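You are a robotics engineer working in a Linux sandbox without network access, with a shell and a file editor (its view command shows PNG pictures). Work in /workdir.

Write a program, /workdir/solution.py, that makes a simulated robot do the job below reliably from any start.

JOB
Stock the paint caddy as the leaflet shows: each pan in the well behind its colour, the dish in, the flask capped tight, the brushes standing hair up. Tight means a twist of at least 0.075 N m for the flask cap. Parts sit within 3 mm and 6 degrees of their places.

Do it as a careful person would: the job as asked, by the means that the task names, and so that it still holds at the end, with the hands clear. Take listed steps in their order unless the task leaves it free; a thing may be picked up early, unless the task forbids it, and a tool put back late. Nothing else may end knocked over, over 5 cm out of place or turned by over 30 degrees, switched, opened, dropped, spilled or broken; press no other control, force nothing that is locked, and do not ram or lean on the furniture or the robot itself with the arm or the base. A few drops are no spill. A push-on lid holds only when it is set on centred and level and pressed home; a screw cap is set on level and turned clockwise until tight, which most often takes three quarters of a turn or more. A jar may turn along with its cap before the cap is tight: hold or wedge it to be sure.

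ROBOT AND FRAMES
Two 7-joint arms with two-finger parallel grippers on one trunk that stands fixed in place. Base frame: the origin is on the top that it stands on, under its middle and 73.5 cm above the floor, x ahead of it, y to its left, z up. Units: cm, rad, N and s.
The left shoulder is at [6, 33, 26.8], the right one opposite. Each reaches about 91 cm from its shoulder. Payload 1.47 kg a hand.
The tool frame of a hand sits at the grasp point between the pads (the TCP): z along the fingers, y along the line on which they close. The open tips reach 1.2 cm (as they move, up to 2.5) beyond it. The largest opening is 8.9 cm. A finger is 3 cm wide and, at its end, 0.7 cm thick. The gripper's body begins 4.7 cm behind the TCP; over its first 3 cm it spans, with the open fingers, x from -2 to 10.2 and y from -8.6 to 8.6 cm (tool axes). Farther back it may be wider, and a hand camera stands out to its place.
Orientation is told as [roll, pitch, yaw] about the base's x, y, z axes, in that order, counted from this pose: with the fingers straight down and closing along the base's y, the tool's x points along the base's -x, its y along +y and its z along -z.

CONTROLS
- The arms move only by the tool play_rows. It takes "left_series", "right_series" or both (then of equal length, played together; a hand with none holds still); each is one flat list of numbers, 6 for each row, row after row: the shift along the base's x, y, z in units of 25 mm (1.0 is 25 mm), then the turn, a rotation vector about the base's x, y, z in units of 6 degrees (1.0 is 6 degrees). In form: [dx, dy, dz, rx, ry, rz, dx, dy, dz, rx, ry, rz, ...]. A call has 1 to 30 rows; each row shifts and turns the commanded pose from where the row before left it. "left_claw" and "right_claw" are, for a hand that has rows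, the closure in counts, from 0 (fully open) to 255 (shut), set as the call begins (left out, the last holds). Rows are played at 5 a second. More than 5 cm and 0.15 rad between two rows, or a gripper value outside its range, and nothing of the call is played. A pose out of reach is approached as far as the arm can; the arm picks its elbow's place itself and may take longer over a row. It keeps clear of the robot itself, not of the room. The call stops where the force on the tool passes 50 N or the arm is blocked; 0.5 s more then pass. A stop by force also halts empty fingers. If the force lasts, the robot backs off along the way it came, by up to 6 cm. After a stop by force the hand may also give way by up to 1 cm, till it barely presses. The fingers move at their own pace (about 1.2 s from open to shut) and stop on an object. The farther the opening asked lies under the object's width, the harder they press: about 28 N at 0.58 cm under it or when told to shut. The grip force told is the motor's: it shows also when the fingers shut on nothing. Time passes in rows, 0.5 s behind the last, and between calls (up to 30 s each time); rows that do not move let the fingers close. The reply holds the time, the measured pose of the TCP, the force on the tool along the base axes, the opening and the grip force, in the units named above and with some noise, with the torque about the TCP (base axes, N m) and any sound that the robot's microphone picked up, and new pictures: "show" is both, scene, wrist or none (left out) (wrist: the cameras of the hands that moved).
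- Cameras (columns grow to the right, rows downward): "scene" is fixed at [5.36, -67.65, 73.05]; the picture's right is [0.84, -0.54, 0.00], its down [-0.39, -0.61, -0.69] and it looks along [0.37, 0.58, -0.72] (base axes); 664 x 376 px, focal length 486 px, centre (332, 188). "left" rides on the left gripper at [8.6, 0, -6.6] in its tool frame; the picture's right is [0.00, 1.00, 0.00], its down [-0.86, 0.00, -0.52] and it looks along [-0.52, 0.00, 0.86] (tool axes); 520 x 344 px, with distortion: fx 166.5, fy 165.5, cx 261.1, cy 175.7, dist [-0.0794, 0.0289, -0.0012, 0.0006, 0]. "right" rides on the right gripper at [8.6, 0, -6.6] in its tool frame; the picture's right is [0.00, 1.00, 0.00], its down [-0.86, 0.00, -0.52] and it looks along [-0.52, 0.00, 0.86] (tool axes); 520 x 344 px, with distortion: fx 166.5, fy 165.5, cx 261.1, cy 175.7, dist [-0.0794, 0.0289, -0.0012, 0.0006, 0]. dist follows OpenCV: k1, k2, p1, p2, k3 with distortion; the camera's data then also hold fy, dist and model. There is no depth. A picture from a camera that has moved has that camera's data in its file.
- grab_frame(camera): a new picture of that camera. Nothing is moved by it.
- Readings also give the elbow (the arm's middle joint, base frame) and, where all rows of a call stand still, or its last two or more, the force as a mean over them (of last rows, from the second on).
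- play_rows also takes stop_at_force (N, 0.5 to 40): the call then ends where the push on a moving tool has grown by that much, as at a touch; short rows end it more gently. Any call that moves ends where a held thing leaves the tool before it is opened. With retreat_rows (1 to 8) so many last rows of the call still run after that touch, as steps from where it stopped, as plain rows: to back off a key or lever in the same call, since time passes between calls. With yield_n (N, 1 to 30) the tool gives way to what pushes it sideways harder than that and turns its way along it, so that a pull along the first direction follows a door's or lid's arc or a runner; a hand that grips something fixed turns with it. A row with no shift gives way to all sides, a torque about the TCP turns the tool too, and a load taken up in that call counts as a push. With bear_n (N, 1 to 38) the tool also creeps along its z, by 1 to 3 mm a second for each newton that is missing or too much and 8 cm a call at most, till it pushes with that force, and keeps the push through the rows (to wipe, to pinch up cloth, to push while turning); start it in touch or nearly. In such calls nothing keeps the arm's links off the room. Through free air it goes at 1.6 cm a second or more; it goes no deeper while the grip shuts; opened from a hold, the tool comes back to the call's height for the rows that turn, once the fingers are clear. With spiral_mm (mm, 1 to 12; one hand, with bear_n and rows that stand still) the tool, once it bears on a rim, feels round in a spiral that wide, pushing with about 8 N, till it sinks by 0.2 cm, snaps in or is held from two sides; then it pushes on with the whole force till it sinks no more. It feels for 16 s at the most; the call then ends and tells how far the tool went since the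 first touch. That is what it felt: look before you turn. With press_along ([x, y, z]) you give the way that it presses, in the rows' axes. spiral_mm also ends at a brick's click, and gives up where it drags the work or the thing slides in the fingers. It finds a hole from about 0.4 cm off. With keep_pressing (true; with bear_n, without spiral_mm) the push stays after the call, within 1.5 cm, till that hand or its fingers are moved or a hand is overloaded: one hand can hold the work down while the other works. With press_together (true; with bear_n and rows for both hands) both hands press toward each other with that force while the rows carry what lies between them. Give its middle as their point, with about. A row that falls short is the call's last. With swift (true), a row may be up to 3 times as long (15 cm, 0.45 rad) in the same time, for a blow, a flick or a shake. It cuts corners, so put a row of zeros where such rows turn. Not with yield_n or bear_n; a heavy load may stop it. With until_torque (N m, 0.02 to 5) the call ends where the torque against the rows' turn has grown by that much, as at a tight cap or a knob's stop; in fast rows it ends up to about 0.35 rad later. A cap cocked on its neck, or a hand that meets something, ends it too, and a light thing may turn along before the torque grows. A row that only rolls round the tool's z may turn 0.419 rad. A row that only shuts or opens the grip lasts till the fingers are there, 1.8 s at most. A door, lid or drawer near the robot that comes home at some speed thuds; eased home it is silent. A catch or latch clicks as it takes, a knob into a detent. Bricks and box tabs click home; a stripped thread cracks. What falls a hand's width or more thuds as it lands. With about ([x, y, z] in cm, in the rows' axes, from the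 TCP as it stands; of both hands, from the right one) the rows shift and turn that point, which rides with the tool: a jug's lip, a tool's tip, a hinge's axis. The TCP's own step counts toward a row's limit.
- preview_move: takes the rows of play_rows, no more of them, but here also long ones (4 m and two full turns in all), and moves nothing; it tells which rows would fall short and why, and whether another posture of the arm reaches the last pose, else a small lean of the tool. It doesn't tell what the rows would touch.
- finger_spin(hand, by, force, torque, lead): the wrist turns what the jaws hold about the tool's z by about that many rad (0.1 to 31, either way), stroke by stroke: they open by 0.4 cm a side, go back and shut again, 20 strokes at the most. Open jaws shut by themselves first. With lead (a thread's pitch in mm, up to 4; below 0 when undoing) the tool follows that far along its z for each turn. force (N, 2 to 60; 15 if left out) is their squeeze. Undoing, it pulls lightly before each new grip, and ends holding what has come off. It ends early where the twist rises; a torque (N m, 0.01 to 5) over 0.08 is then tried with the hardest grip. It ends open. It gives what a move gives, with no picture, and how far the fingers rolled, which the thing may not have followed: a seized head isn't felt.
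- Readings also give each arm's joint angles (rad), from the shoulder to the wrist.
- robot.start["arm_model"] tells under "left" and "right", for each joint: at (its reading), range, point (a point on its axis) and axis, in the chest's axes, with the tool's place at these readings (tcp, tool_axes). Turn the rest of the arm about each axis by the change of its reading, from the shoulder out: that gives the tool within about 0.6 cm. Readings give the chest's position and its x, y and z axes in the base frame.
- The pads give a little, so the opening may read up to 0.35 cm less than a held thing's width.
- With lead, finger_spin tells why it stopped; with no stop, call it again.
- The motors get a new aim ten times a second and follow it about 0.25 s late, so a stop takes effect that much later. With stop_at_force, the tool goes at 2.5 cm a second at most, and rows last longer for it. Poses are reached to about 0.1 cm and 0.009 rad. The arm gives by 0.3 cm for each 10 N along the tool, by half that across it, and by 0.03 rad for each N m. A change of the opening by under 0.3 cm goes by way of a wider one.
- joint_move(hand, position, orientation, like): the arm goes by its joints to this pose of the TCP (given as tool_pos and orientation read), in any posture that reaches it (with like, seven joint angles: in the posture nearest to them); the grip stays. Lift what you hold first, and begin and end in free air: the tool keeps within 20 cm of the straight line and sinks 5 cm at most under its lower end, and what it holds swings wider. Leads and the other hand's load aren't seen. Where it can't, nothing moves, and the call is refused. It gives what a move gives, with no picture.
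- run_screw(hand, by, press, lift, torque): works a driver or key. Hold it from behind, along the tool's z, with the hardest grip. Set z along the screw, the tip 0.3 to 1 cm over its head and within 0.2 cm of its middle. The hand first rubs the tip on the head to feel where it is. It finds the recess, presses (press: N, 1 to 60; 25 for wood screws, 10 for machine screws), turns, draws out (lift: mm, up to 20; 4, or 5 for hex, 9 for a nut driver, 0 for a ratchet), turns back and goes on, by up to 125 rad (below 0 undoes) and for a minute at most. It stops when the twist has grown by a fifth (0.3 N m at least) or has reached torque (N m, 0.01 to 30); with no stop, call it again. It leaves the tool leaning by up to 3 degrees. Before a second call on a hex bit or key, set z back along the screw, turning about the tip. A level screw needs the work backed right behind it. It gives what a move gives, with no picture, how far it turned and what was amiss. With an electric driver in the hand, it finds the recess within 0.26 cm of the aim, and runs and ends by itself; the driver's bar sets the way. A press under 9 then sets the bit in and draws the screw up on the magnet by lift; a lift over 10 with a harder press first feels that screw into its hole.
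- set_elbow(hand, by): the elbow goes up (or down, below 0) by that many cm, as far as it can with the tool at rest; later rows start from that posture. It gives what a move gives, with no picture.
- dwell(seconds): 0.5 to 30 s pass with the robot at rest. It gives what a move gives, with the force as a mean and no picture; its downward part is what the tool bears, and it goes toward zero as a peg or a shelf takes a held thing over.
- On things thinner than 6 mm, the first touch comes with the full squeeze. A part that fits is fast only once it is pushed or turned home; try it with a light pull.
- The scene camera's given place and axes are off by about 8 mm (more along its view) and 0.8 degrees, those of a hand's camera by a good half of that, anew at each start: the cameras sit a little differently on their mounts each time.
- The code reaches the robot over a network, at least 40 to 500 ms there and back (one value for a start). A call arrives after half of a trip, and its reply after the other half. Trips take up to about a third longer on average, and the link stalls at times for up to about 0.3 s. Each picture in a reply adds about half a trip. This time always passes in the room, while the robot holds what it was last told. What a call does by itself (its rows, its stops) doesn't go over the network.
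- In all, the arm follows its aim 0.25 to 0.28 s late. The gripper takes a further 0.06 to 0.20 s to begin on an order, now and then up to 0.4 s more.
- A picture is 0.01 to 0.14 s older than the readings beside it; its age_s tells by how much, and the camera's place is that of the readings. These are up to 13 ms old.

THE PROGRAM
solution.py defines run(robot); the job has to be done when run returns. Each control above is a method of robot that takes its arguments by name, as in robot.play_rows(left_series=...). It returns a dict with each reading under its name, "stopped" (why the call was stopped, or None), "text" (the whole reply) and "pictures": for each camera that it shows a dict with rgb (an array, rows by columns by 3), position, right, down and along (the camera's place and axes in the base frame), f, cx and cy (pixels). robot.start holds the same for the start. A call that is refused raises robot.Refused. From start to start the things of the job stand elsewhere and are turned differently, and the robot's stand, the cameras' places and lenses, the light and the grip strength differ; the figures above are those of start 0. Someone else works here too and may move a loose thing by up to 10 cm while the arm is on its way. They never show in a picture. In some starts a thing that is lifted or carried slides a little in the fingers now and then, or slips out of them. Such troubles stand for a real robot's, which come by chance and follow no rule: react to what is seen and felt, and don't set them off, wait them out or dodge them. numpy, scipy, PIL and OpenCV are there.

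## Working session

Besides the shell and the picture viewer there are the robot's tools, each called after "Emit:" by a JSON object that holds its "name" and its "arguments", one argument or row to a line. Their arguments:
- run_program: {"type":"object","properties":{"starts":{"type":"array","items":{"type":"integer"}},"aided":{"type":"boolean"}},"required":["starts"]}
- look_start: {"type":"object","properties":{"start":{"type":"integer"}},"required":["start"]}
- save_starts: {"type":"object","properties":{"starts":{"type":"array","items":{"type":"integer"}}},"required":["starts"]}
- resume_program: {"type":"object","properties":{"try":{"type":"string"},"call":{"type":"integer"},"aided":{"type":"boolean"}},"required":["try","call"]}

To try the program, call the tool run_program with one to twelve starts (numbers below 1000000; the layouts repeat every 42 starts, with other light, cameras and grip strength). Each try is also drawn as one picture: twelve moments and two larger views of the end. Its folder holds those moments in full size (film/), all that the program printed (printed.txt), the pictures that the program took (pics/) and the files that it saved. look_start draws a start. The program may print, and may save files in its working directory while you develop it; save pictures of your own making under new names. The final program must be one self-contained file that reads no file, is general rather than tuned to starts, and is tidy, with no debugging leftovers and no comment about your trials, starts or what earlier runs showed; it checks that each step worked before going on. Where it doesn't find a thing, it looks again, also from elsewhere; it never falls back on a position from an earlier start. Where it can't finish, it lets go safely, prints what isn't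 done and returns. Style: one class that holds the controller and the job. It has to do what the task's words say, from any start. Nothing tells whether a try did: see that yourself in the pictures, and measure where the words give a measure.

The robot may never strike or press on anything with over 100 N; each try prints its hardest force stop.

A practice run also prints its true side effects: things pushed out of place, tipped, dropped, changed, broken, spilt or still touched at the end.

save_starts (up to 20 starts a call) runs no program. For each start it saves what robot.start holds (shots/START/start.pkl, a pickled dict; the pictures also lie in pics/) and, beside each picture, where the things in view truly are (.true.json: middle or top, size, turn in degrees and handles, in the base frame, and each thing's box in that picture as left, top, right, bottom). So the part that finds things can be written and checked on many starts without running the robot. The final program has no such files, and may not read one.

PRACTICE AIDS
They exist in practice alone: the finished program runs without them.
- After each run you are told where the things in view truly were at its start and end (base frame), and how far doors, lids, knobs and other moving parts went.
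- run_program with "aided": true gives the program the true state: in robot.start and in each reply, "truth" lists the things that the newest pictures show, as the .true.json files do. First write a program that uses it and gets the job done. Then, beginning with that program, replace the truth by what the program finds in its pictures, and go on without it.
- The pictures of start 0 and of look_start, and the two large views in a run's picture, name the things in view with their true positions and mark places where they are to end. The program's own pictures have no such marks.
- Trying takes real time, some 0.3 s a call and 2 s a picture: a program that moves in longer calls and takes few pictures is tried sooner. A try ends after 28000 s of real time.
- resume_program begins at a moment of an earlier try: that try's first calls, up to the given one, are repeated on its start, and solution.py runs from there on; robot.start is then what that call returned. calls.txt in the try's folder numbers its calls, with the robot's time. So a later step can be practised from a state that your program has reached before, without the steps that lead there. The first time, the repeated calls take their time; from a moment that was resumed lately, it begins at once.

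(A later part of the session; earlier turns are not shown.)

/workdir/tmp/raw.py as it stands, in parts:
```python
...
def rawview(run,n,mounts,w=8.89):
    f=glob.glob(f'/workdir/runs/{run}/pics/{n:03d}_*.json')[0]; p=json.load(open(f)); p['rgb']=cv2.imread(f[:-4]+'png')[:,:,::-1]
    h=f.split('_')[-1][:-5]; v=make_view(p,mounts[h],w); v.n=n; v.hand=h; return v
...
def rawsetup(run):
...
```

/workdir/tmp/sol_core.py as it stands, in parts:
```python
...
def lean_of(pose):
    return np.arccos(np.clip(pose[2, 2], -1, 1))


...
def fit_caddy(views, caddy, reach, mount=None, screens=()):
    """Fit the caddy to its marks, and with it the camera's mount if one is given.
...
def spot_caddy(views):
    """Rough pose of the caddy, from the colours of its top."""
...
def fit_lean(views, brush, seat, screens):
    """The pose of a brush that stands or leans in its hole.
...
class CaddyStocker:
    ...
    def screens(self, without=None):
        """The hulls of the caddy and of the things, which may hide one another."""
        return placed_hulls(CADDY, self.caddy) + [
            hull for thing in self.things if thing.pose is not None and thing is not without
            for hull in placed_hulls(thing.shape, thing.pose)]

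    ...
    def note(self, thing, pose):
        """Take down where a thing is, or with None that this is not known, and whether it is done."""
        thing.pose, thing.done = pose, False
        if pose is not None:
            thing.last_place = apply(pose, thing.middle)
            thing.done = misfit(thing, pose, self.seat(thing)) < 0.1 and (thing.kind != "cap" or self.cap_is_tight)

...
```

```bash
cd /workdir && for s in 205 206 207 208 209 210 211 212 213 214; do echo "== $s"; cat runs/032_start$s/printed.txt; done; cat tmp/endcheck.py; cat tmp/ends.py
```

```text
== 205
== 206
== 207
== 208
== 209
== 210
== 211
== 212
== 213
== 214
"end truth of run 028 against the seats in the caddy's frame"
import numpy as np, sys
sys.path.insert(0,'/workdir/tmp')
from sol_core import *
order="yellow orange red pink purple blue teal green beige brown grey black".split()
D={
195:((28.0,-24.0,-81),"27.9 -12.7 99;28.3 -15.5 -81;28.8 -18.2 99;29.1 -21.0 99;29.7 -23.8 99;30.1 -26.6 99;22.4 -13.6 99;22.8 -16.4 99;23.2 -19.1 99;23.7 -21.9 99;24.1 -24.6 98;24.6 -27.4 99;26.1 -33.6 0;33.5 -32.4 11;32.1 -12.7 0"),
196:((29.3,-3.8,-87),"30.2 7.4 93;30.4 4.7 93;30.5 1.8 93;30.7 -1.0 93;30.9 -3.8 93;31.0 -6.6 93;24.7 7.1 92;24.8 4.3 93;24.9 1.6 -87;25.1 -1.3 93;25.3 -4.1 -87;25.5 -6.9 -87;26.2 -13.2 0;33.9 -12.7 95;34.5 6.7 0"),
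197:((23.3,-5.6,-89),"24.7 5.6 -89;24.8 2.8 -88;24.8 0.0 -89;24.8 -2.8 -89;25.0 -5.6 92;25.0 -8.3 -89;19.1 5.5 91;19.1 2.6 91;19.2 -0.1 91;19.3 -3.0 91;19.3 -5.7 91;19.4 -8.5 91;20.1 -14.8 0;27.6 -14.6 -178;28.8 5.0 0"),
198:((30.9,-3.3,-89),"32.4 7.9 90;32.5 5.1 91;32.5 2.4 91;32.5 -0.5 -89;32.5 -3.3 91;32.6 -6.1 90;26.8 7.9 -90;26.8 5.1 90;nan nan nan;nan nan nan;27.0 -3.4 -89;26.9 -6.1 -90;27.5 -12.4 0;35.2 -12.4 2;36.9 7.3 0"),
199:((27.7,-4.6,-90),"29.2 6.7 90;29.2 3.9 90;29.2 1.0 90;29.3 -1.8 -90;29.3 -4.5 90;29.2 -7.3 90;23.6 6.6 -90;23.6 3.9 90;23.6 1.1 90;23.7 -1.7 90;23.7 -4.6 -90;23.7 -7.4 90;24.2 -13.7 0;31.8 -13.6 -179;33.3 6.3 0"),
200:((25.0,-12.8,-104),"29.2 -2.3 76;28.5 -5.0 76;27.8 -7.8 76;27.2 -10.4 76;26.5 -13.1 76;25.9 -15.9 -104;23.8 -0.9 76;23.1 -3.7 -104;22.4 -6.4 76;21.7 -9.1 76;21.1 -11.8 76;20.4 -14.6 -104;19.5 -20.8 0;26.8 -22.6 76;33.0 -4.0 0"),
201:((29.4,-5.4,-88),"30.5 5.9 92;30.6 3.0 -87;30.7 0.3 -88;30.8 -2.5 -88;30.9 -5.3 92;31.0 -8.2 -88;25.0 5.6 -88;25.1 2.8 -88;25.2 0.1 92;25.3 -2.8 92;25.4 -5.5 92;25.5 -8.4 -88;26.2 -14.6 0;33.9 -14.4 2;34.7 5.3 0"),
202:((27.1,-4.2,-86),"27.8 7.1 94;28.1 4.3 -86;28.2 1.6 94;28.5 -1.3 -86;28.7 -4.0 -86;28.8 -6.8 -86;22.3 6.7 95;22.5 3.9 94;22.7 1.2 -86;22.9 -1.6 94;23.1 -4.5 94;23.2 -7.2 94;24.2 -13.4 0;31.8 -12.9 95;32.0 6.7 0"),
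203:((24.3,-23.3,-90),"26.0 -12.0 90;26.0 -14.9 90;25.9 -17.7 90;25.9 -20.5 -90;26.0 -23.3 90;25.9 -26.1 90;20.4 -12.0 89;20.3 -14.8 -90;20.4 -17.7 90;20.3 -20.5 -90;20.3 -23.3 90;20.3 -26.0 -90;20.7 -32.3 0;28.4 -32.4 -90;30.2 -13.1 0"),
204:((25.3,-2.5,-94),"27.7 8.6 86;27.5 5.8 86;27.3 3.1 86;27.1 0.2 -94;26.9 -2.6 -94;26.7 -5.3 -94;22.0 9.0 86;21.9 6.2 86;21.7 3.4 -94;21.5 0.6 86;21.3 -2.2 -94;21.1 -4.9 -94;21.2 -11.3 0;28.7 -11.8 178;31.5 7.3 0")}
for s,((x,y,a),txt) in D.items():
    P=np.array([[float(v) for v in r.split()] for r in txt.split(';')]); R=turn(np.radians(a))[:2,:2]
    want=np.array([WELLS[c] for c in order]+[DISH_PLACE,FLASK_PLACE,HOLES['red']])
    err=length((P[:,:2]-(x,y))@R-want)
    ang=abs((P[:,2]-a+45)%90-45)
    print(s,'pans %.2f cm %.0f deg | dish %.2f | flask %.2f cm %.0f deg | red brush middle %.2f'%(np.nanmax(err[:12]),np.nanmax(ang[:12]),err[12],err[13],ang[13],err[14]))
"last wrist pictures of runs: RUN out starts..."
import sys,glob,cv2,numpy as np
r,out=sys.argv[1:3]; rows=[]
for s in sys.argv[3:]:
    fs=sorted(glob.glob(f'/workdir/runs/{r}_start{s}/pics/*.png'))[-4:]; ims=[]
    for f in fs:
        im=cv2.imread(f)[::-1,::-1][60:344,60:460].copy(); cv2.putText(im,s+' '+f.split('/')[-1][:-4],(3,14),0,.5,(0,255,255)); ims.append(im)
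    rows.append(np.hstack(ims))
cv2.imwrite('/workdir/tmp/'+out,np.vstack(rows))
```

```bash
cd /workdir && python3 - <<'EOF'
import re
src=open('tmp/endcheck.py').read()
new='''D={
205:((28.0,-9.6,-92),"30.0 1.6 88;29.9 -1.2 89;29.8 -4.0 88;29.7 -6.8 -92;29.6 -9.6 88;29.5 -12.4 -92;24.4 1.7 -91;24.3 -1.0 88;24.2 -3.9 -92;24.2 -6.6 89;24.1 -9.4 88;24.0 -12.2 88;24.2 -18.5 0;31.8 -18.8 -2;34.1 0.8 0"),
206:((27.5,-4.6,-83),"27.6 6.7 97;28.0 3.9 97;28.3 1.2 -82;28.8 -1.6 -83;29.0 -4.3 -83;29.5 -7.2 -83;22.1 6.0 96;22.5 3.2 98;22.8 0.5 -83;23.2 -2.3 -83;23.5 -5.1 -83;23.8 -7.9 97;25.1 -14.1 0;32.7 -13.1 98;31.7 6.6 0"),
207:((23.9,-2.3,-86),"24.8 9.0 -86;25.0 6.2 94;25.1 3.4 -86;25.3 0.6 94;25.5 -2.2 94;25.6 -5.0 -87;19.2 8.6 95;19.4 5.8 -86;19.6 3.1 94;19.8 0.3 94;20.0 -2.5 -86;20.1 -5.3 -86;20.9 -11.5 0;28.6 -11.2 -176;28.7 8.2 0"),
208:((25.3,-1.9,-91),"27.0 9.2 90;26.9 6.4 89;27.0 3.7 90;27.0 0.8 90;26.9 -2.0 -90;26.9 -4.8 -91;21.4 9.3 -91;21.4 6.5 89;21.3 3.7 -90;21.4 0.9 -90;21.3 -2.0 -91;21.2 -4.7 90;21.7 -11.1 0;29.3 -11.1 180;31.1 8.6 0"),
209:((29.7,-5.9,-90),"31.4 5.2 -90;31.4 2.5 90;31.3 -0.4 90;31.4 -3.1 90;31.4 -5.9 -90;31.4 -8.8 -90;25.8 5.3 -90;25.8 2.5 90;25.7 -0.3 90;25.8 -3.1 90;25.8 -6.0 -90;25.8 -8.7 90;26.3 -15.1 0;33.8 -15.1 91;35.4 4.5 0"),
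210:((25.8,-3.2,101),"26.4 -14.5 -79;25.9 -11.7 -79;25.3 -9.0 101;24.8 -6.2 101;24.2 -3.5 102;23.6 -0.8 -78;31.9 -13.4 101;31.3 -10.6 -79;30.8 -7.9 -79;30.2 -5.1 101;29.7 -2.4 -79;29.1 0.3 101;27.4 6.5 0;19.9 4.9 -168;22.2 -14.6 0"),
211:((27.2,-2.4,95),"26.6 -13.7 -85;26.4 -10.9 95;26.1 -8.1 -85;25.8 -5.3 -85;25.6 -2.5 -85;25.4 0.2 -85;32.2 -13.2 -85;32.0 -10.5 95;31.7 -7.7 95;31.4 -4.9 95;31.2 -2.1 95;31.0 0.8 95;30.0 7.0 0;22.4 6.3 -175;22.5 -13.4 0"),
212:((24.5,-3.9,-96),"27.4 7.1 84;27.1 4.3 -96;26.7 1.5 84;26.4 -1.2 -96;26.1 -4.0 84;25.8 -6.9 -96;21.7 7.7 84;21.4 4.9 83;21.2 2.2 -96;20.9 -0.6 83;20.6 -3.4 83;20.3 -6.2 -96;20.0 -12.6 0;27.6 -13.4 174;31.4 5.9 0"),
213:((27.5,-3.1,-90),"29.1 8.0 90;29.1 5.2 90;29.1 2.5 90;29.1 -0.3 90;29.1 -3.1 -90;29.1 -5.9 -90;23.4 8.0 90;23.5 5.2 -90;23.6 2.4 -90;23.6 -0.4 90;23.6 -3.1 -90;23.6 -5.9 90;24.0 -12.2 0;31.7 -12.2 92;33.2 7.5 0"),
214:((26.0,-13.0,-81),"25.7 -1.7 100;26.1 -4.5 99;26.6 -7.3 99;27.1 -10.0 -81;27.5 -12.7 99;28.0 -15.5 99;20.2 -2.6 99;20.6 -5.3 99;21.1 -8.2 99;21.6 -10.9 99;22.0 -13.7 -81;22.4 -16.4 -81;24.0 -22.6 0;31.5 -21.3 11;29.8 -1.7 0")}
for s,'''
src=re.sub(r'D=\{.*?\}\nfor s,',lambda m:new,src,flags=re.S)
open('tmp/endcheck32.py','w').write(src)
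EOF
python3 tmp/endcheck32.py; python3 tmp/ends.py 032 e1.png 205 206 207 208 209; python3 tmp/ends.py 032 e2.png 210 211 212 213 214; cat tmp/raw.py; grep -n "def fit_lean" -A45 solution.py; grep -n "def straighten" -A50 solution.py
```

```text
205 pans 0.12 cm 1 deg | dish 0.07 | flask 0.04 cm 0 deg | red brush middle 0.11
206 pans 0.14 cm 1 deg | dish 0.05 | flask 0.04 cm 1 deg | red brush middle 0.20
207 pans 0.12 cm 1 deg | dish 0.19 | flask 0.11 cm 0 deg | red brush middle 0.40
208 pans 0.17 cm 1 deg | dish 0.17 | flask 0.07 cm 1 deg | red brush middle 0.13
209 pans 0.14 cm 0 deg | dish 0.14 | flask 0.10 cm 1 deg | red brush middle 0.10
210 pans 0.10 cm 1 deg | dish 0.14 | flask 0.15 cm 1 deg | red brush middle 0.01
211 pans 0.12 cm 0 deg | dish 0.11 | flask 0.08 cm 0 deg | red brush middle 0.08
212 pans 0.15 cm 1 deg | dish 0.07 | flask 0.03 cm 0 deg | red brush middle 0.14
213 pans 0.14 cm 0 deg | dish 0.00 | flask 0.10 cm 2 deg | red brush middle 0.10
214 pans 0.17 cm 1 deg | dish 0.07 | flask 0.05 cm 2 deg | red brush middle 0.19
"views from the saved pictures of a clean run"
from off import *
import os
def rawview(run,n,mounts,w=8.89):
    f=glob.glob(f'/workdir/runs/{run}/pics/{n:03d}_*.json')[0]; p=json.load(open(f)); p['rgb']=cv2.imread(f[:-4]+'png')[:,:,::-1]
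    h=f.split('_')[-1][:-5]; v=make_view(p,mounts[h],w); v.n=n; v.hand=h; return v
def numbers(run): return sorted({int(os.path.basename(f)[:3]) for f in glob.glob(f'/workdir/runs/{run}/pics/*.png')})[1:]
def rawsetup(run):
    cache=f'/workdir/tmp/raw_{run}.pkl'; s=int(run.split('start')[1])
    class R: start=pickle.load(open(f'/workdir/shots/{s%42}/start.pkl','rb'))
    c=CaddyStocker(R); N=numbers(run)
    if not os.path.exists(cache):
        m={h:np.zeros(6) for h in HANDS}; c.caddy=spot_caddy([rawview(run,n,m) for n in N[:8]])
        for h,ns in (('right',N[8:12]),('left',N[12:16])):
            vs=[rawview(run,n,m) for n in ns]; mount=np.zeros(6)
            for reach in (1.3,.6,.3): c.caddy,mount,a,e=fit_caddy(vs,c.caddy,reach,mount)
            m[h]=mount; print(h,a,e,mount)
        vs=[rawview(run,n,m) for n in N[:20]]; c.leaflets=find_leaflets(vs); c.find_things(vs,map_grid(),False)
        pickle.dump((m,c.caddy,c.leaflets,{t.name:t.pose for t in c.things}),open(cache,'wb'))
    m,c.caddy,c.leaflets,P=pickle.load(open(cache,'rb'))
    for t in c.things: c.note(t,P[t.name])
    c.bare_places=[t.last_place[:2] for t in c.things if t.pose is not None and t.kind!='brush']
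    return c,m,N
810:def fit_lean(views, brush, seat, screens):
811-    """The pose of a brush that stands or leans in its hole.
812-
813-    A lean toward the camera shows only in the rims of the ferrule, so the long edges are thinned out.
814-    """
815-    shape = brush_shape(brush.widths[0] / 2, spacing=1.5)
816-    poses = [nudged(seat, UP, spin=lean) for lean in shift_grid(0.08, 0.005)]
817-    return scan_shape(views, shape, [seat, *poses], np.zeros((1, 3)), screens, toll=0.03)
818-
819-
820-def fit_perch(views, thing, seat, screens):
821-    """The pose of a thing that is caught on its seat's rim or tipped over in it, if the views favour that."""
822-    perches = [frame(thing.sink * UP, turn(yaw)) for yaw in (-0.15, 0.15)]
823-    for yaw in np.arange(8) * np.pi / 4:
824-        side = turn(yaw)[:, 0]
825-        reach = (thing.shape.corners @ side).max()
826-        perches.append(nudged(frame(), -reach * side, 0.2 * side, np.cross(side, UP) * thing.sink / 2 / reach))
827-    tipped = [grounded(thing.shape, frame(axes=turn(0, tilt)) @ frame(-thing.middle))
828-              for tilt in np.outer((-1, 1), np.linspace(0.55, np.pi / 2, 7)).ravel()]
829-    level, perch, tipped = (scan_shape(views, thing.shape, seat @ np.array(poses), shift_grid(0.15, 0.075), screens)
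830-                            for poses in ([frame()], perches, tipped))
831-    if thing.kind == "dish":
832-        fitted = refine(views, thing, perch, screens, rise=0.3, lean=0.1)
833-        return fitted if lean_of(fitted) > 0.06 and score_gain(views, thing.shape, fitted, level, screens) > 0 else seat
834-    for pose, least_gain in ((tipped, 0.0 if len(views) > 2 else 0.065), (perch, 0.065)):
835-        if score_gain(views, thing.shape, pose, level, screens) > least_gain:
836-            return refine(views, thing, pose, screens, rise=0.3, lean=0.1)
837-    return seat
838-
839-
840-def rough_poses(views, thing, tilt, grid, allowed, count):
841-    """Poses at which the outline of a thing that is tipped over by tilt shows on a level grid, with their views."""
842-    body = thing.shape.corners if thing.kind == "pan" else thing.shape.piece_corners[0]
843-    lying = grounded(thing.shape, frame(axes=turn(0, *tilt)) @ frame(-(body.min(0) + body.max(0)) / 2))
844-    (ring, height), span, half = thing.shape.top, 2 * np.pi / thing.turns, np.ptp(body, axis=0) / 2
845-    toppled = tilt in (ON_SIDE, ON_END)
846-    if toppled:
847-        half_x, half_y, half_z = abs(lying[:3, :3]) @ half
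848-        ring, height, span = outline(half_x, half_y), half_z * (2 if thing.turns < 12 else 1), np.pi
849-    yaws = np.arange(0, span, 0.25 / length(ring).max() if span > 1 else 1)
850-    for cell, yaw in outline_peaks(edge_maps(views, grid + height * UP), ring, yaws, allowed)[:count]:
851-        near = nearest_views(views, grid[cell])
852-        for flip in (0, np.pi)[:1 + toppled] if len(near) > 1 else ():
853-            pose = frame(grid[cell], turn(yaw + flip)) @ lying
854-            slides = np.arange(-half[2] / 2, half[2] / 2, 0.15)[:, None] * pose[:3, 2]
855-            yield (scan_shape(near, thing.shape, [pose], slides) if toppled else pose), near
1508:    def straighten(self, hand, brush):
1509-        """While a brush leans in its hole between the open jaws, take hold again, turn it upright and let go."""
1510-        seat, screens = self.seat(brush), self.screens(brush)
1511-        for _ in range(5):
1512-            if lean_of(fit_lean([self.look(hand)], brush, seat, screens)) < 0.025:
1513-                return
1514-            self.grip(hand, 0)
1515-            if self.holds(hand, brush):
1516-                leaning = fit_lean([self.look(hand)], brush, seat, screens)
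1517-                self.move(hand, [stance_of(seat @ inverse(leaning) @ self.arms[hand].aim)], stop_at_force=8)
1518-            self.let_go(hand, brush)
1519-
1520-    def deliver(self, hand, direct):
1521-        """Put the load in its seat and check it there; set it aside if it is to be or has to be grasped anew."""
1522-        arm, thing = self.arms[hand], self.arms[hand].load
1523-        direct = direct and self.is_square(hand, arm.grasp)
1524-        if direct and self.put(hand, None):
1525-            self.let_go(hand, thing)
1526-            if thing.kind == "cap":
1527-                self.cap_is_tight = self.tighten(hand, thing)
1528-            if thing.kind == "brush":
1529-                self.straighten(hand, thing)
1530-            self.note(thing, self.seat(thing))
1531-            self.back_off(hand)
1532-            views = [self.look(hand)]
1533-            tracked = self.track_caddy(views)
1534-            if not (tracked and thing.done and self.find_in_seat(views, thing, thing.pose) is thing.pose):
1535-                self.review(thing.last_place)
1536-        elif arm.load:
1537-            self.set_aside(hand)
1538-            if direct:
1539-                self.review(self.seat(thing)[:3, 3])
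1540-
1541-    def stock(self, thing):
1542-        """Bring one thing to its seat, trying again after what goes wrong on the way."""
1543-        self.failed_stances = []
1544-        while not thing.done:
1545-            self.search(thing)
1546-            way = self.plan(thing) if thing.pose is not None and not thing.done and self.persist(thing) else None
1547-            if way is None:
1548-                return
1549-            hand, grasp, place = way
1550-            if self.pick(hand, thing, grasp):
1551-                self.deliver(hand, direct=place is None)
1552-            elif thing.pose is not None:
1553-                self.review(thing.last_place)
1554-
1555-    def stock_step(self, things):
1556-        """Stock the things of one step; the pans, which can upset one another, are inspected before going on."""
1557-        for thing in things:
1558-            self.stock(thing)
```

View /workdir/tmp/e1.png

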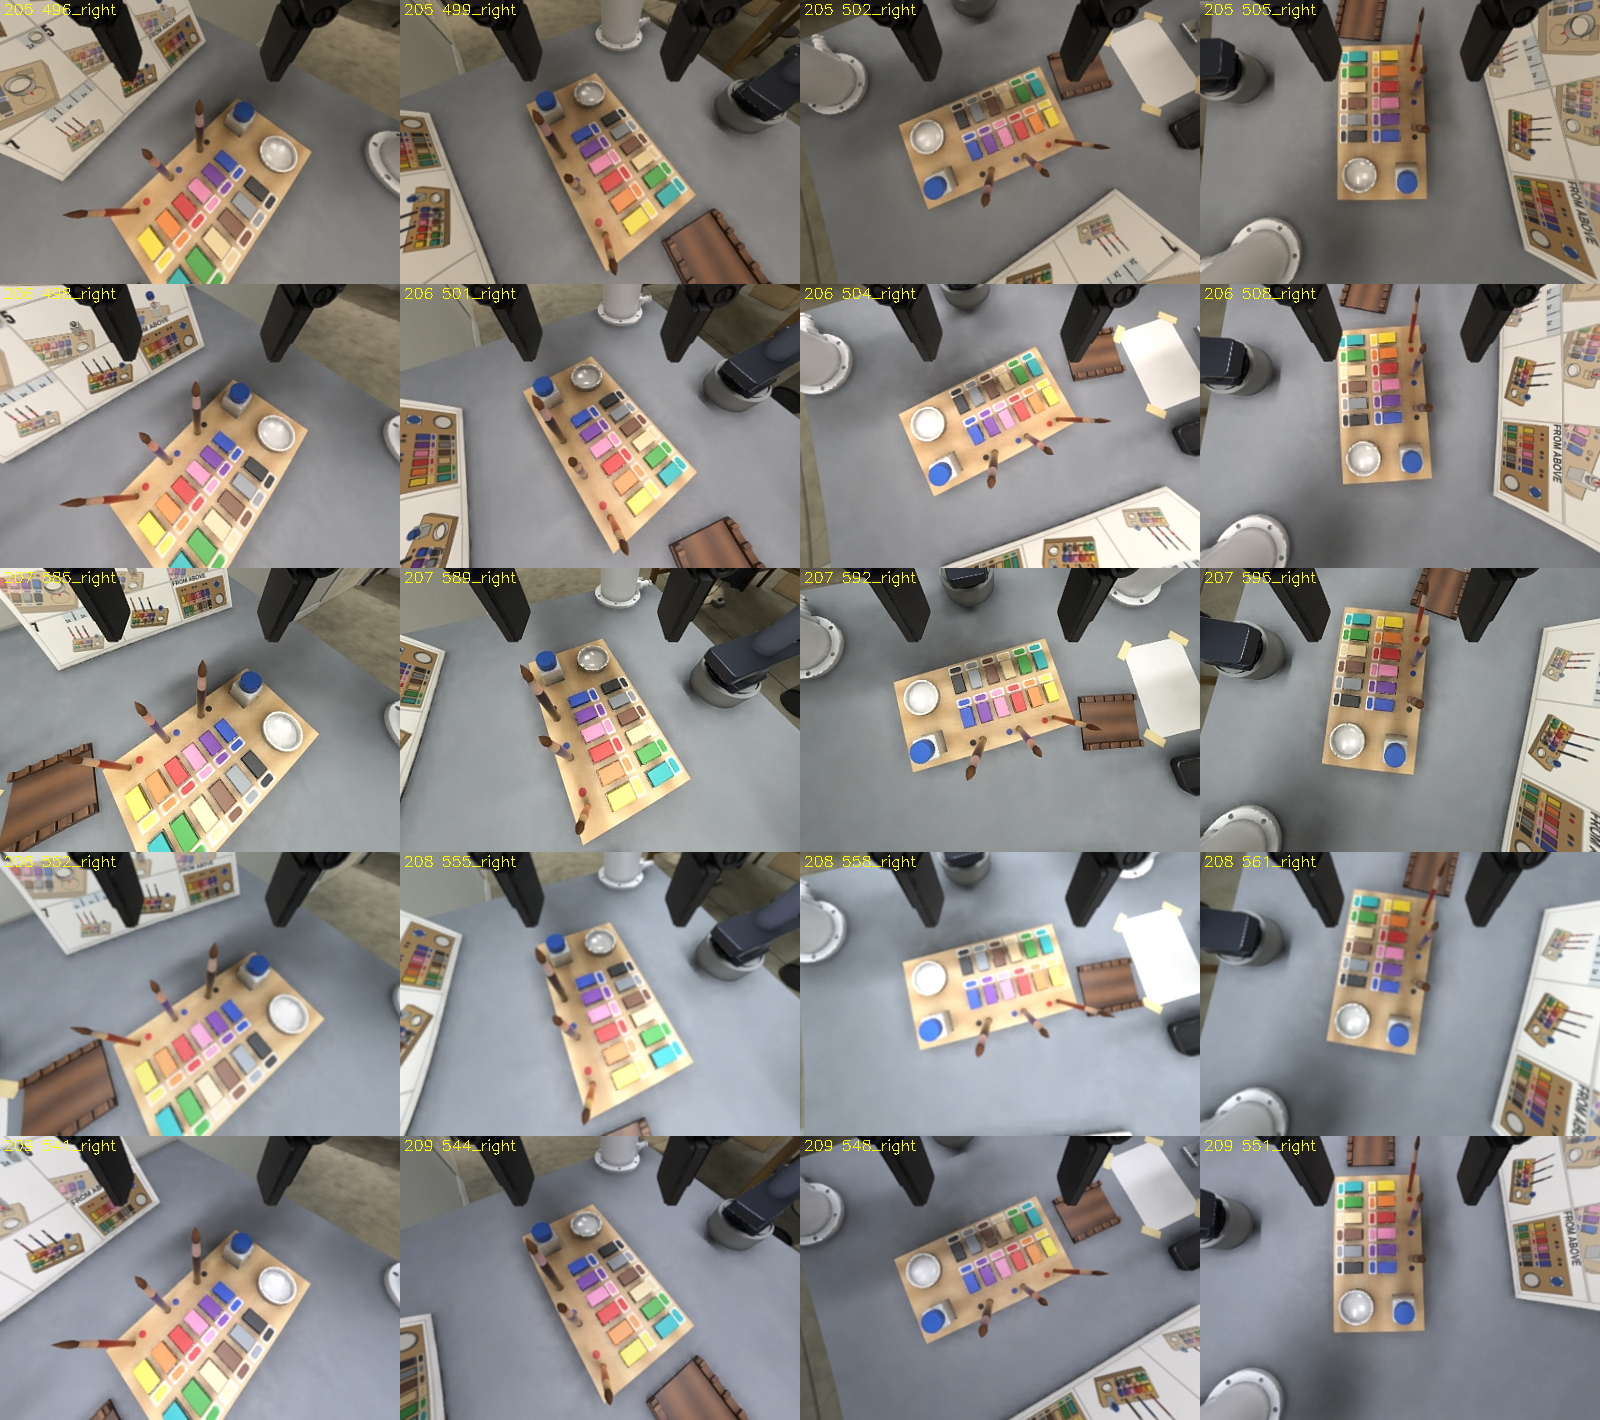

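View /workdir/tmp/e2.png

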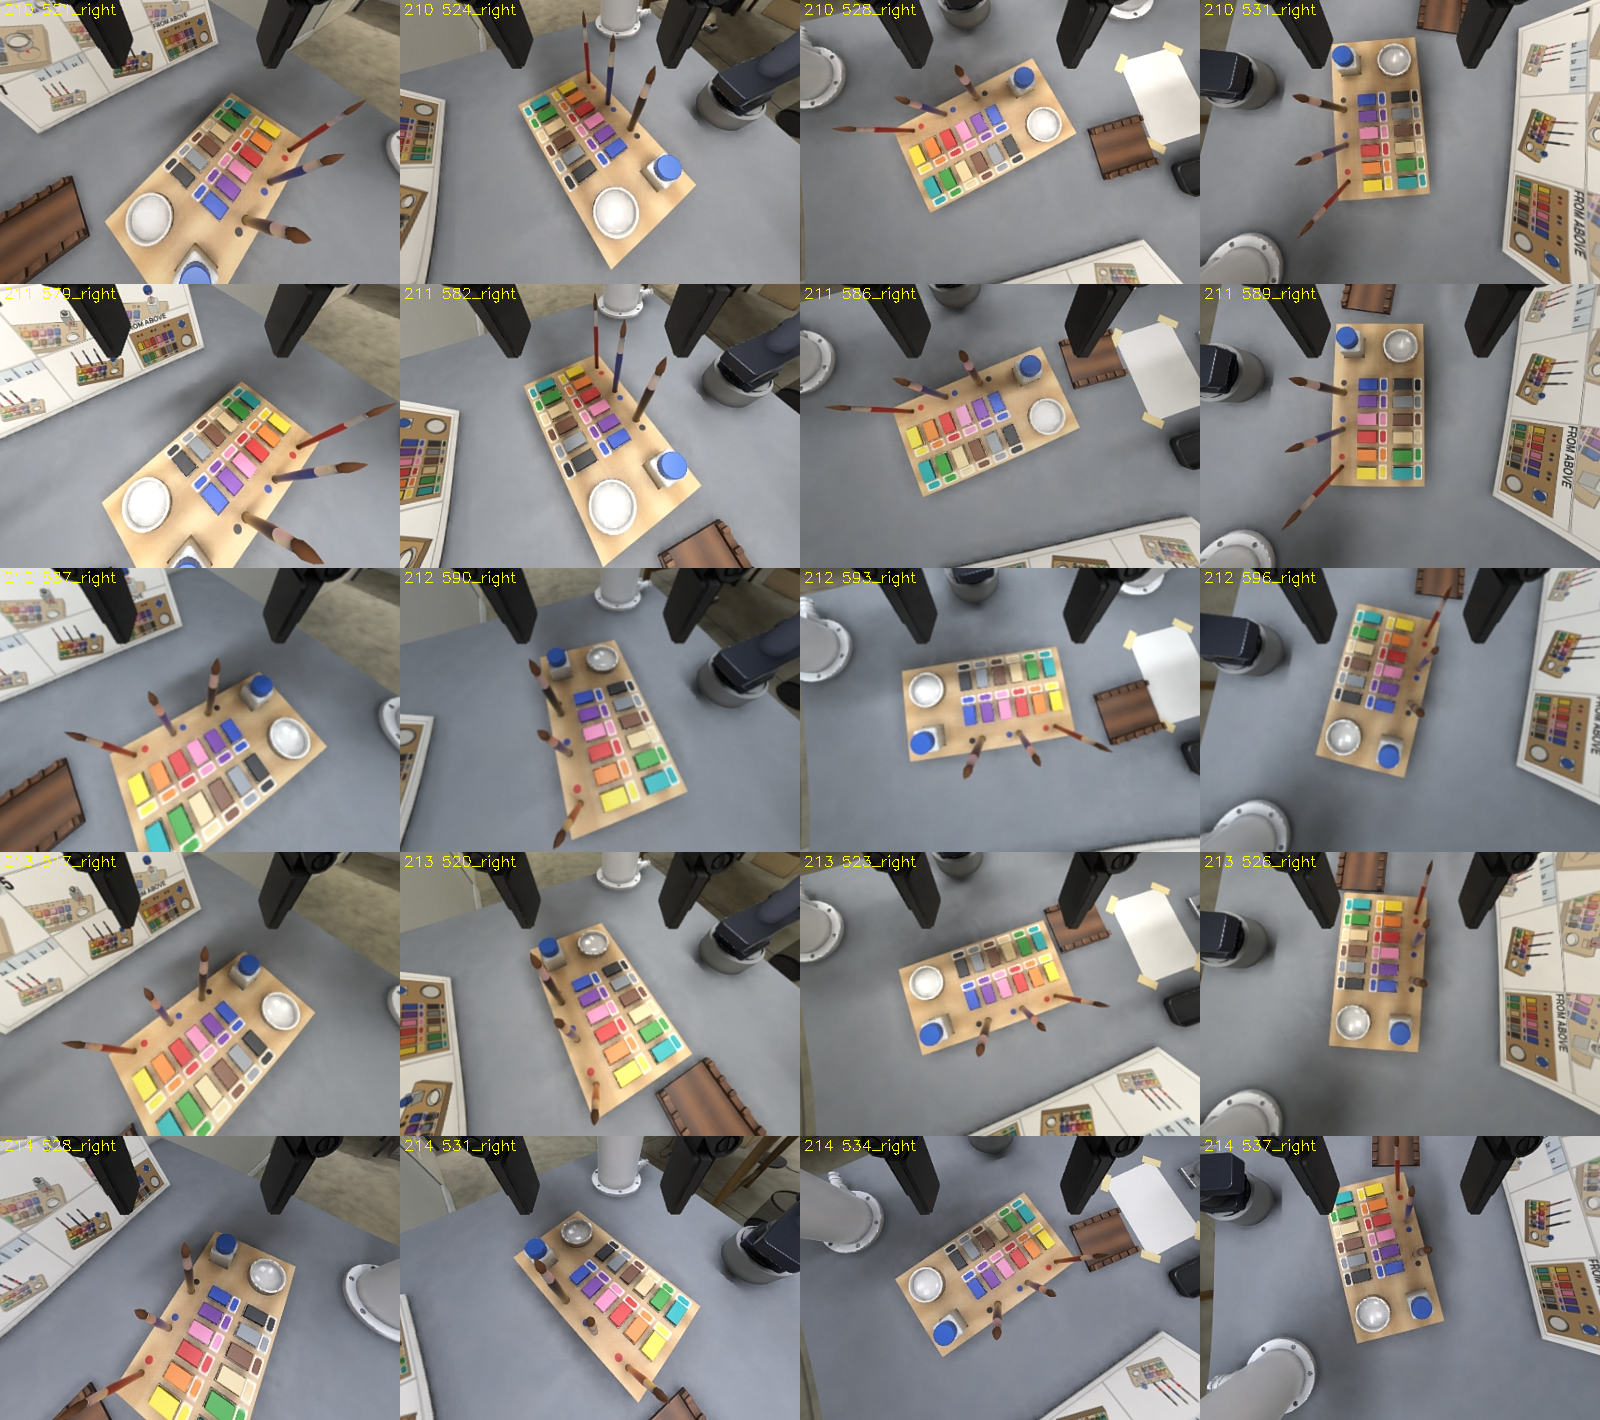

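```bash
cd /workdir && cat tmp/off.py | head -30; cat > tmp/lean32.py <<'EOF'
import sys
sys.path.insert(0,'/workdir/tmp')
from raw import *
from multiprocessing import Pool
def job(s):
    run=f'{sys.argv[1]}_start{s}'
    import io,contextlib
    with contextlib.redirect_stdout(io.StringIO()):
        c,m,N=rawsetup(run)
    vs=[rawview(run,n,m) for n in N[-4:]]
    cad=spot_caddy(vs)
    for reach in (1.3,.6,.3): cad,mount,a,e=fit_caddy(vs,cad,reach,np.zeros(6))
    m2=dict(m); m2['right']=m['right']+mount
    vs=[rawview(run,n,m2) for n in N[-4:]]
    c.caddy=cad
    out=f'{s} '
    for t in c.things: c.note(t,c.seat(t))
    for t in c.things:
        if t.kind=='brush':
            seat=c.seat(t); p=fit_lean(vs,t,seat,c.screens(t)); l=lean_of(p)
            out+=f'| {t.name} {np.degrees(l):.1f} deg '
    return out
if __name__=='__main__':
    with Pool(5) as P:
        for r in P.map(job,sys.argv[2:]): print(r)
EOF
nproc; cd tmp && timeout 560 python3 lean32.py 032 205 206 207 208 209 210 211 212 213 214
```

```text
import sys,pickle,glob,json; sys.path.insert(0,'/workdir/tmp')
from sol_core import *
np.set_printoptions(suppress=True,precision=3,linewidth=200)
def load(run):
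    f=open(glob.glob(f'/workdir/runs/{run}*')[0]+'/log.pkl','rb'); L=[]
    while True:
        try: L.append(pickle.load(f))
        except Exception: return L
def views_of(L,mounts=None):
    V=[]; rd=L[0][2]
    for i,(n,k,o) in enumerate(L):
        if 'left_tool_pos' in o: rd=o
        if n=='grab_frame':
            h=k['camera']; v=make_view(o['pictures'][h],np.zeros(6) if mounts is None else mounts[h],rd[h+'_gripper_width']); v.hand=h; v.n=i; v.truth=o.get('truth'); v.w=rd[h+'_gripper_width']; V.append(v)
    return V
def crop(v,P,items=(),size=(90,70),k=5,gain=None):
    c=project(v,np.array(P,float)); c=np.round(c)
    im=cv2.getRectSubPix(v.rgb,size,tuple(c)); im=cv2.resize(im,None,fx=k,fy=k,interpolation=cv2.INTER_CUBIC)
    im=np.clip(im*(gain or 1),0,255).astype(np.uint8)[:,:,::-1].copy()
    for shape,pose in items:
        pts,_=visible_edges(v,shape,pose)
        for u in (project(v,apply(pose,pts))-c+(np.array(size)-1)/2+.5)*k-.5: cv2.circle(im,tuple(np.round(u).astype(int).tolist()),1,(0,255,0),-1)
    im=im[::-1,::-1].copy(); cv2.putText(im,str(v.n),(3,14),0,.5,(0,255,255)); return im
def mont(ims,cols,out='/workdir/tmp/a.png'):
    ims=list(ims)
    while len(ims)%cols: ims.append(ims[0]*0)
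    cv2.imwrite(out,np.vstack([np.hstack(ims[i:i+cols]) for i in range(0,len(ims),cols)]))
def sc(items,mk):
    t=[]
    for v,pose in items:
2
205 | black brush 2.8 deg | blue brush 1.2 deg | red brush 0.9 deg 
206 | black brush 2.2 deg | blue brush 2.1 deg | red brush 3.2 deg 
207 | black brush 1.8 deg | blue brush 1.7 deg | red brush 2.9 deg 
208 | black brush 2.8 deg | blue brush 2.3 deg | red brush 1.5 deg 
209 | black brush 1.7 deg | blue brush 1.5 deg | red brush 1.7 deg 
210 | black brush 1.4 deg | blue brush 2.3 deg | red brush 0.6 deg 
211 | black brush 0.6 deg | blue brush 1.5 deg | red brush 0.9 deg 
212 | black brush 1.3 deg | blue brush 0.6 deg | red brush 3.7 deg 
213 | black brush 1.2 deg | blue brush 0.8 deg | red brush 2.2 deg 
214 | black brush 1.7 deg | blue brush 0.4 deg | red brush 0.6 deg 
```

```bash
cd /workdir && tail -110 runs/032_start207/calls.txt | cut -c1-170; sed -n 1380,1507p solution.py
```

```text
434 768.3 s joint_move
435 768.5 s grab_frame
436 769.8 s play_rows
437 771.1 s play_rows
438 772.3 s play_rows
439 773.3 s play_rows
440 845.1 s finger_spin
441 857.9 s finger_spin
442 858.9 s play_rows
443 859.1 s grab_frame
444 861.2 s play_rows
445 863.1 s play_rows
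446 865.3 s joint_move
447 866.4 s play_rows
448 868.3 s play_rows
449 871.0 s joint_move
450 876.5 s play_rows
451 876.6 s grab_frame
452 878.9 s play_rows
453 880.4 s play_rows
454 880.6 s grab_frame
455 883.4 s play_rows
456 887.3 s joint_move
457 891.1 s play_rows
458 891.3 s grab_frame
459 893.0 s play_rows
460 896.2 s play_rows
461 897.3 s play_rows
462 898.6 s play_rows
463 898.7 s grab_frame
464 902.8 s play_rows
465 902.9 s grab_frame
466 906.8 s play_rows
467 907.8 s play_rows
468 911.5 s joint_move
469 917.1 s play_rows
470 917.2 s grab_frame
471 919.5 s play_rows
472 921.2 s play_rows
473 921.3 s grab_frame
474 924.2 s play_rows
475 928.0 s joint_move
476 931.9 s play_rows
477 932.1 s grab_frame
478 933.8 s play_rows
479 937.0 s play_rows
480 938.3 s play_rows
481 939.6 s play_rows
482 939.7 s grab_frame
483 943.4 s play_rows
484 943.5 s grab_frame
485 946.9 s play_rows
486 948.2 s play_rows
487 951.8 s joint_move
488 957.4 s play_rows
489 957.6 s grab_frame
490 959.9 s play_rows
491 961.5 s play_rows
492 961.7 s grab_frame
493 964.3 s play_rows
494 968.0 s joint_move
495 969.5 s play_rows
496 973.4 s play_rows
497 973.5 s grab_frame
498 975.2 s play_rows
499 976.9 s play_rows
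500 979.7 s play_rows
501 980.8 s play_rows
502 982.0 s play_rows
503 982.2 s grab_frame
504 985.7 s play_rows
505 985.9 s grab_frame
506 989.1 s play_rows
507 990.4 s play_rows
508 991.6 s play_rows
509 991.8 s grab_frame
510 995.7 s play_rows
511 996.8 s play_rows
512 998.3 s play_rows
513 998.4 s grab_frame
514 1002.4 s play_rows
515 1008.3 s play_rows
516 1009.8 s play_rows
517 1009.9 s grab_frame
518 1014.0 s play_rows
519 1015.0 s play_rows
520 1016.5 s play_rows
521 1016.6 s grab_frame
522 1020.7 s play_rows
523 1021.8 s play_rows
524 1023.2 s play_rows
525 1024.3 s play_rows
526 1024.4 s grab_frame
527 1027.2 s play_rows
528 1029.4 s play_rows
529 1031.8 s joint_move
530 1032.8 s play_rows
531 1037.6 s joint_move
532 1037.7 s grab_frame
533 1039.0 s play_rows
534 1041.5 s joint_move
535 1041.7 s grab_frame
536 1042.9 s play_rows
537 1046.1 s joint_move
538 1046.2 s grab_frame
539 1047.5 s play_rows
540 1049.2 s joint_move
541 1049.4 s grab_frame
542 1063.6 s play_rows
543 1066.9 s joint_move
                    break
                if not grasp.exact and place is None:
                    continue
                cost += detour + self.strain(hand, grasp.stance, (grasp.opening,))
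                if cost < best[0] - 0.5:
                    hold = inverse(tool_frame(grasp.stance)) @ grasp.squared
                    setting = self.best_setting(hand, thing, grasp, hold, place, best[0] - cost)
                    if setting:
                        best = (cost + setting[0], (hand, grasp, place))
        return best[1]

    # ------------------------------------------------------------ handling

    def back_off(self, hand):
        self.move(hand, [backed(self.stance(hand), STAND_OFF)])

    def is_square(self, hand, grasp):
        """Whether the jaws lie flat on the sides that they were meant to close on."""
        return -0.45 < self.opening(hand) - grasp.width < 0.25

    def pick(self, hand, thing, grasp):
        """Look at the thing from close by, then take hold of it; tells whether it is held."""
        arm, planned = self.arms[hand], thing.pose
        self.make_way(hand)
        if not self.travel(hand, backed(grasp.stance, STAND_OFF), grasp.opening):
            self.failed_stances.append((hand, grasp.stance))
            return False
        self.note(thing, self.find_again([self.look(hand)], thing))
        if thing.pose is None:
            return False
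        stance = stance_of(thing.pose @ inverse(planned) @ tool_frame(grasp.stance))
        self.move(hand, [backed(stance, STAND_OFF - 1), stance], stop_at_force=6)
        there = length(self.tool(hand)[:3, 3] - stance[:3]) < (0.3 if self.readings["stopped"] else 0.6)
        if there:
            self.grip(hand, 0)
        if not there or not self.holds(hand, thing):
            self.failed_stances.append((hand, grasp.stance))
            self.grip(hand, grasp.opening)
            self.back_off(hand)
            return False
        if thing.kind == "cap" and thing.last_place[2] > thing.seat[2, 3]:
            self.take_reply(hand, self.robot.finger_spin(hand=hand, by=-30.0, lead=-THREAD_PITCH_MM))
            stance, self.cap_is_tight = self.stance(hand), False
        short = apply(inverse(self.tool(hand)), stance[:3]) * (1, 0, 1)
        gripped = grasp.squared if self.is_square(hand, grasp) else planned
        hold = frame(short) @ inverse(tool_frame(grasp.stance)) @ gripped
        arm.hold = fit_hold(self.look(hand), thing, hold, grasp.anchor, sideways=True)
        arm.load, arm.grasp, thing.pose = thing, grasp, None
        return True

    def lower(self, hand, stance, sink, attempt):
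        """Lower the load to a stance through a rim that is sink above it; tells whether it bears there.

        Where it stops short it is pressed. From the second attempt on it is also felt for in a spiral,
        except for a brush, which would pivot in the jaws.
        """
        arm = self.arms[hand]
        feel, highest = attempt > 0 and arm.load.kind != "brush", stance[2] + (sink * (0.3 + 0.04 * attempt) or 0.4)
        self.move(hand, [raised(stance, sink + 0.5)], stop_at_force=10)
        if not arm.load or self.move(hand, [raised(stance, -0.8)], step=0.25, stop_at_force=3):
            return False
        for options in ({}, {"spiral_mm": 4})[:1 + feel]:
            if sink and arm.load and self.tool(hand)[2, 3] > min(highest, stance[2] + 0.3):
                self.play(hand, [self.stance(hand)] * round(2 + 4 * sink), bear_n=8, press_along=[0, 0, -1], **options)
        return bool(arm.load) and self.tool(hand)[2, 3] < highest

    def put(self, hand, place):
        """Bring the load into its seat, or to a place on the table, and keep hold of it; tells whether it is there.

        After two misses the aim goes to and fro along the jaws, the way in which the load is hardest to see.
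        """
        arm, thing = self.arms[hand], self.arms[hand].load
        sink, found_at = thing.sink if place is None else 0.0, -2
        for attempt, probe in enumerate((0, 0, 0.25, -0.25, 0.5, -0.5, 0)):
            self.strains = {}
            setting = arm.load and self.best_setting(hand, thing, arm.grasp, arm.hold, place)
            if not setting:
                return False
            _, goal, stance = setting
            goal, hover = inverse(self.caddy) @ goal, raised(stance, sink + 1.5)
            change = hover - self.stance(hand)
            near = length(change[:2]) < 1.5 and length(wrap(change[3:])) < 0.2
            if not (self.move(hand, [hover]) if near else self.travel(hand, hover)):
                self.failed_stances += [(hand, stance)] if arm.load else []
                continue
            view = self.look(hand)
            arm.hold = fit_hold(view, thing, arm.hold, arm.grasp.anchor, sideways=False)
            tracked = place is not None or self.track_caddy([view], placed_hulls(thing.shape, view.tool @ arm.hold))
            if not tracked and attempt != found_at + 1:
                found_at = attempt if self.find_caddy(hand) else found_at
                continue
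            aim = frame(probe * turn(stance[4])[:, 0]) @ self.caddy @ goal @ inverse(arm.hold)
            if self.lower(hand, stance_of(aim), sink, attempt):
                return True
            self.move(hand, [raised(self.stance(hand), hover[2] - self.stance(hand)[2])])
        return False

    def let_go(self, hand, thing):
        """Ease the jaws, so that a brush settles between them, then open them."""
        arm = self.arms[hand]
        arm.load, width = None, max(arm.grasp.width, self.opening(hand))
        if thing.kind == "brush":
            self.grip(hand, self.opening(hand) + 0.32)
        self.grip(hand, width + RELEASE_ROOM)

    def set_aside(self, hand):
        """Put the load on a free place, or else lower it where it is, and let go."""
        arm, thing = self.arms[hand], self.arms[hand].load
        staged = self.put(hand, self.free_place(hand, thing))
        if arm.load and not staged:
            self.move(hand, [raised(self.stance(hand), -self.stance(hand)[2])], stop_at_force=3)
        if arm.load:
            self.note(thing, grounded(thing.shape, self.tool(hand) @ arm.hold) if staged else None)
            self.let_go(hand, thing)
            self.back_off(hand)

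    def tighten(self, hand, cap):
        """Screw the cap down until a fresh grip finds it tight at once; tells whether it does."""
        anchor = apply(self.seat(cap), cap.middle)
        grip = grasp_stance(anchor + (THREAD_LENGTH - 0.4) * UP, 0, self.stance(hand)[4], cap.widths[0], 0)
        self.move(hand, [grip], stop_at_force=5)
        for _ in range(4):
            reply = self.robot.finger_spin(hand=hand, by=24.0, torque=CAP_TORQUE, lead=THREAD_PITCH_MM)
            self.take_reply(hand, reply)
            if "torque" in (reply["stopped"] or "") and abs(reply["fingers rolled"]) < 0.3:
                return True
        return False
```

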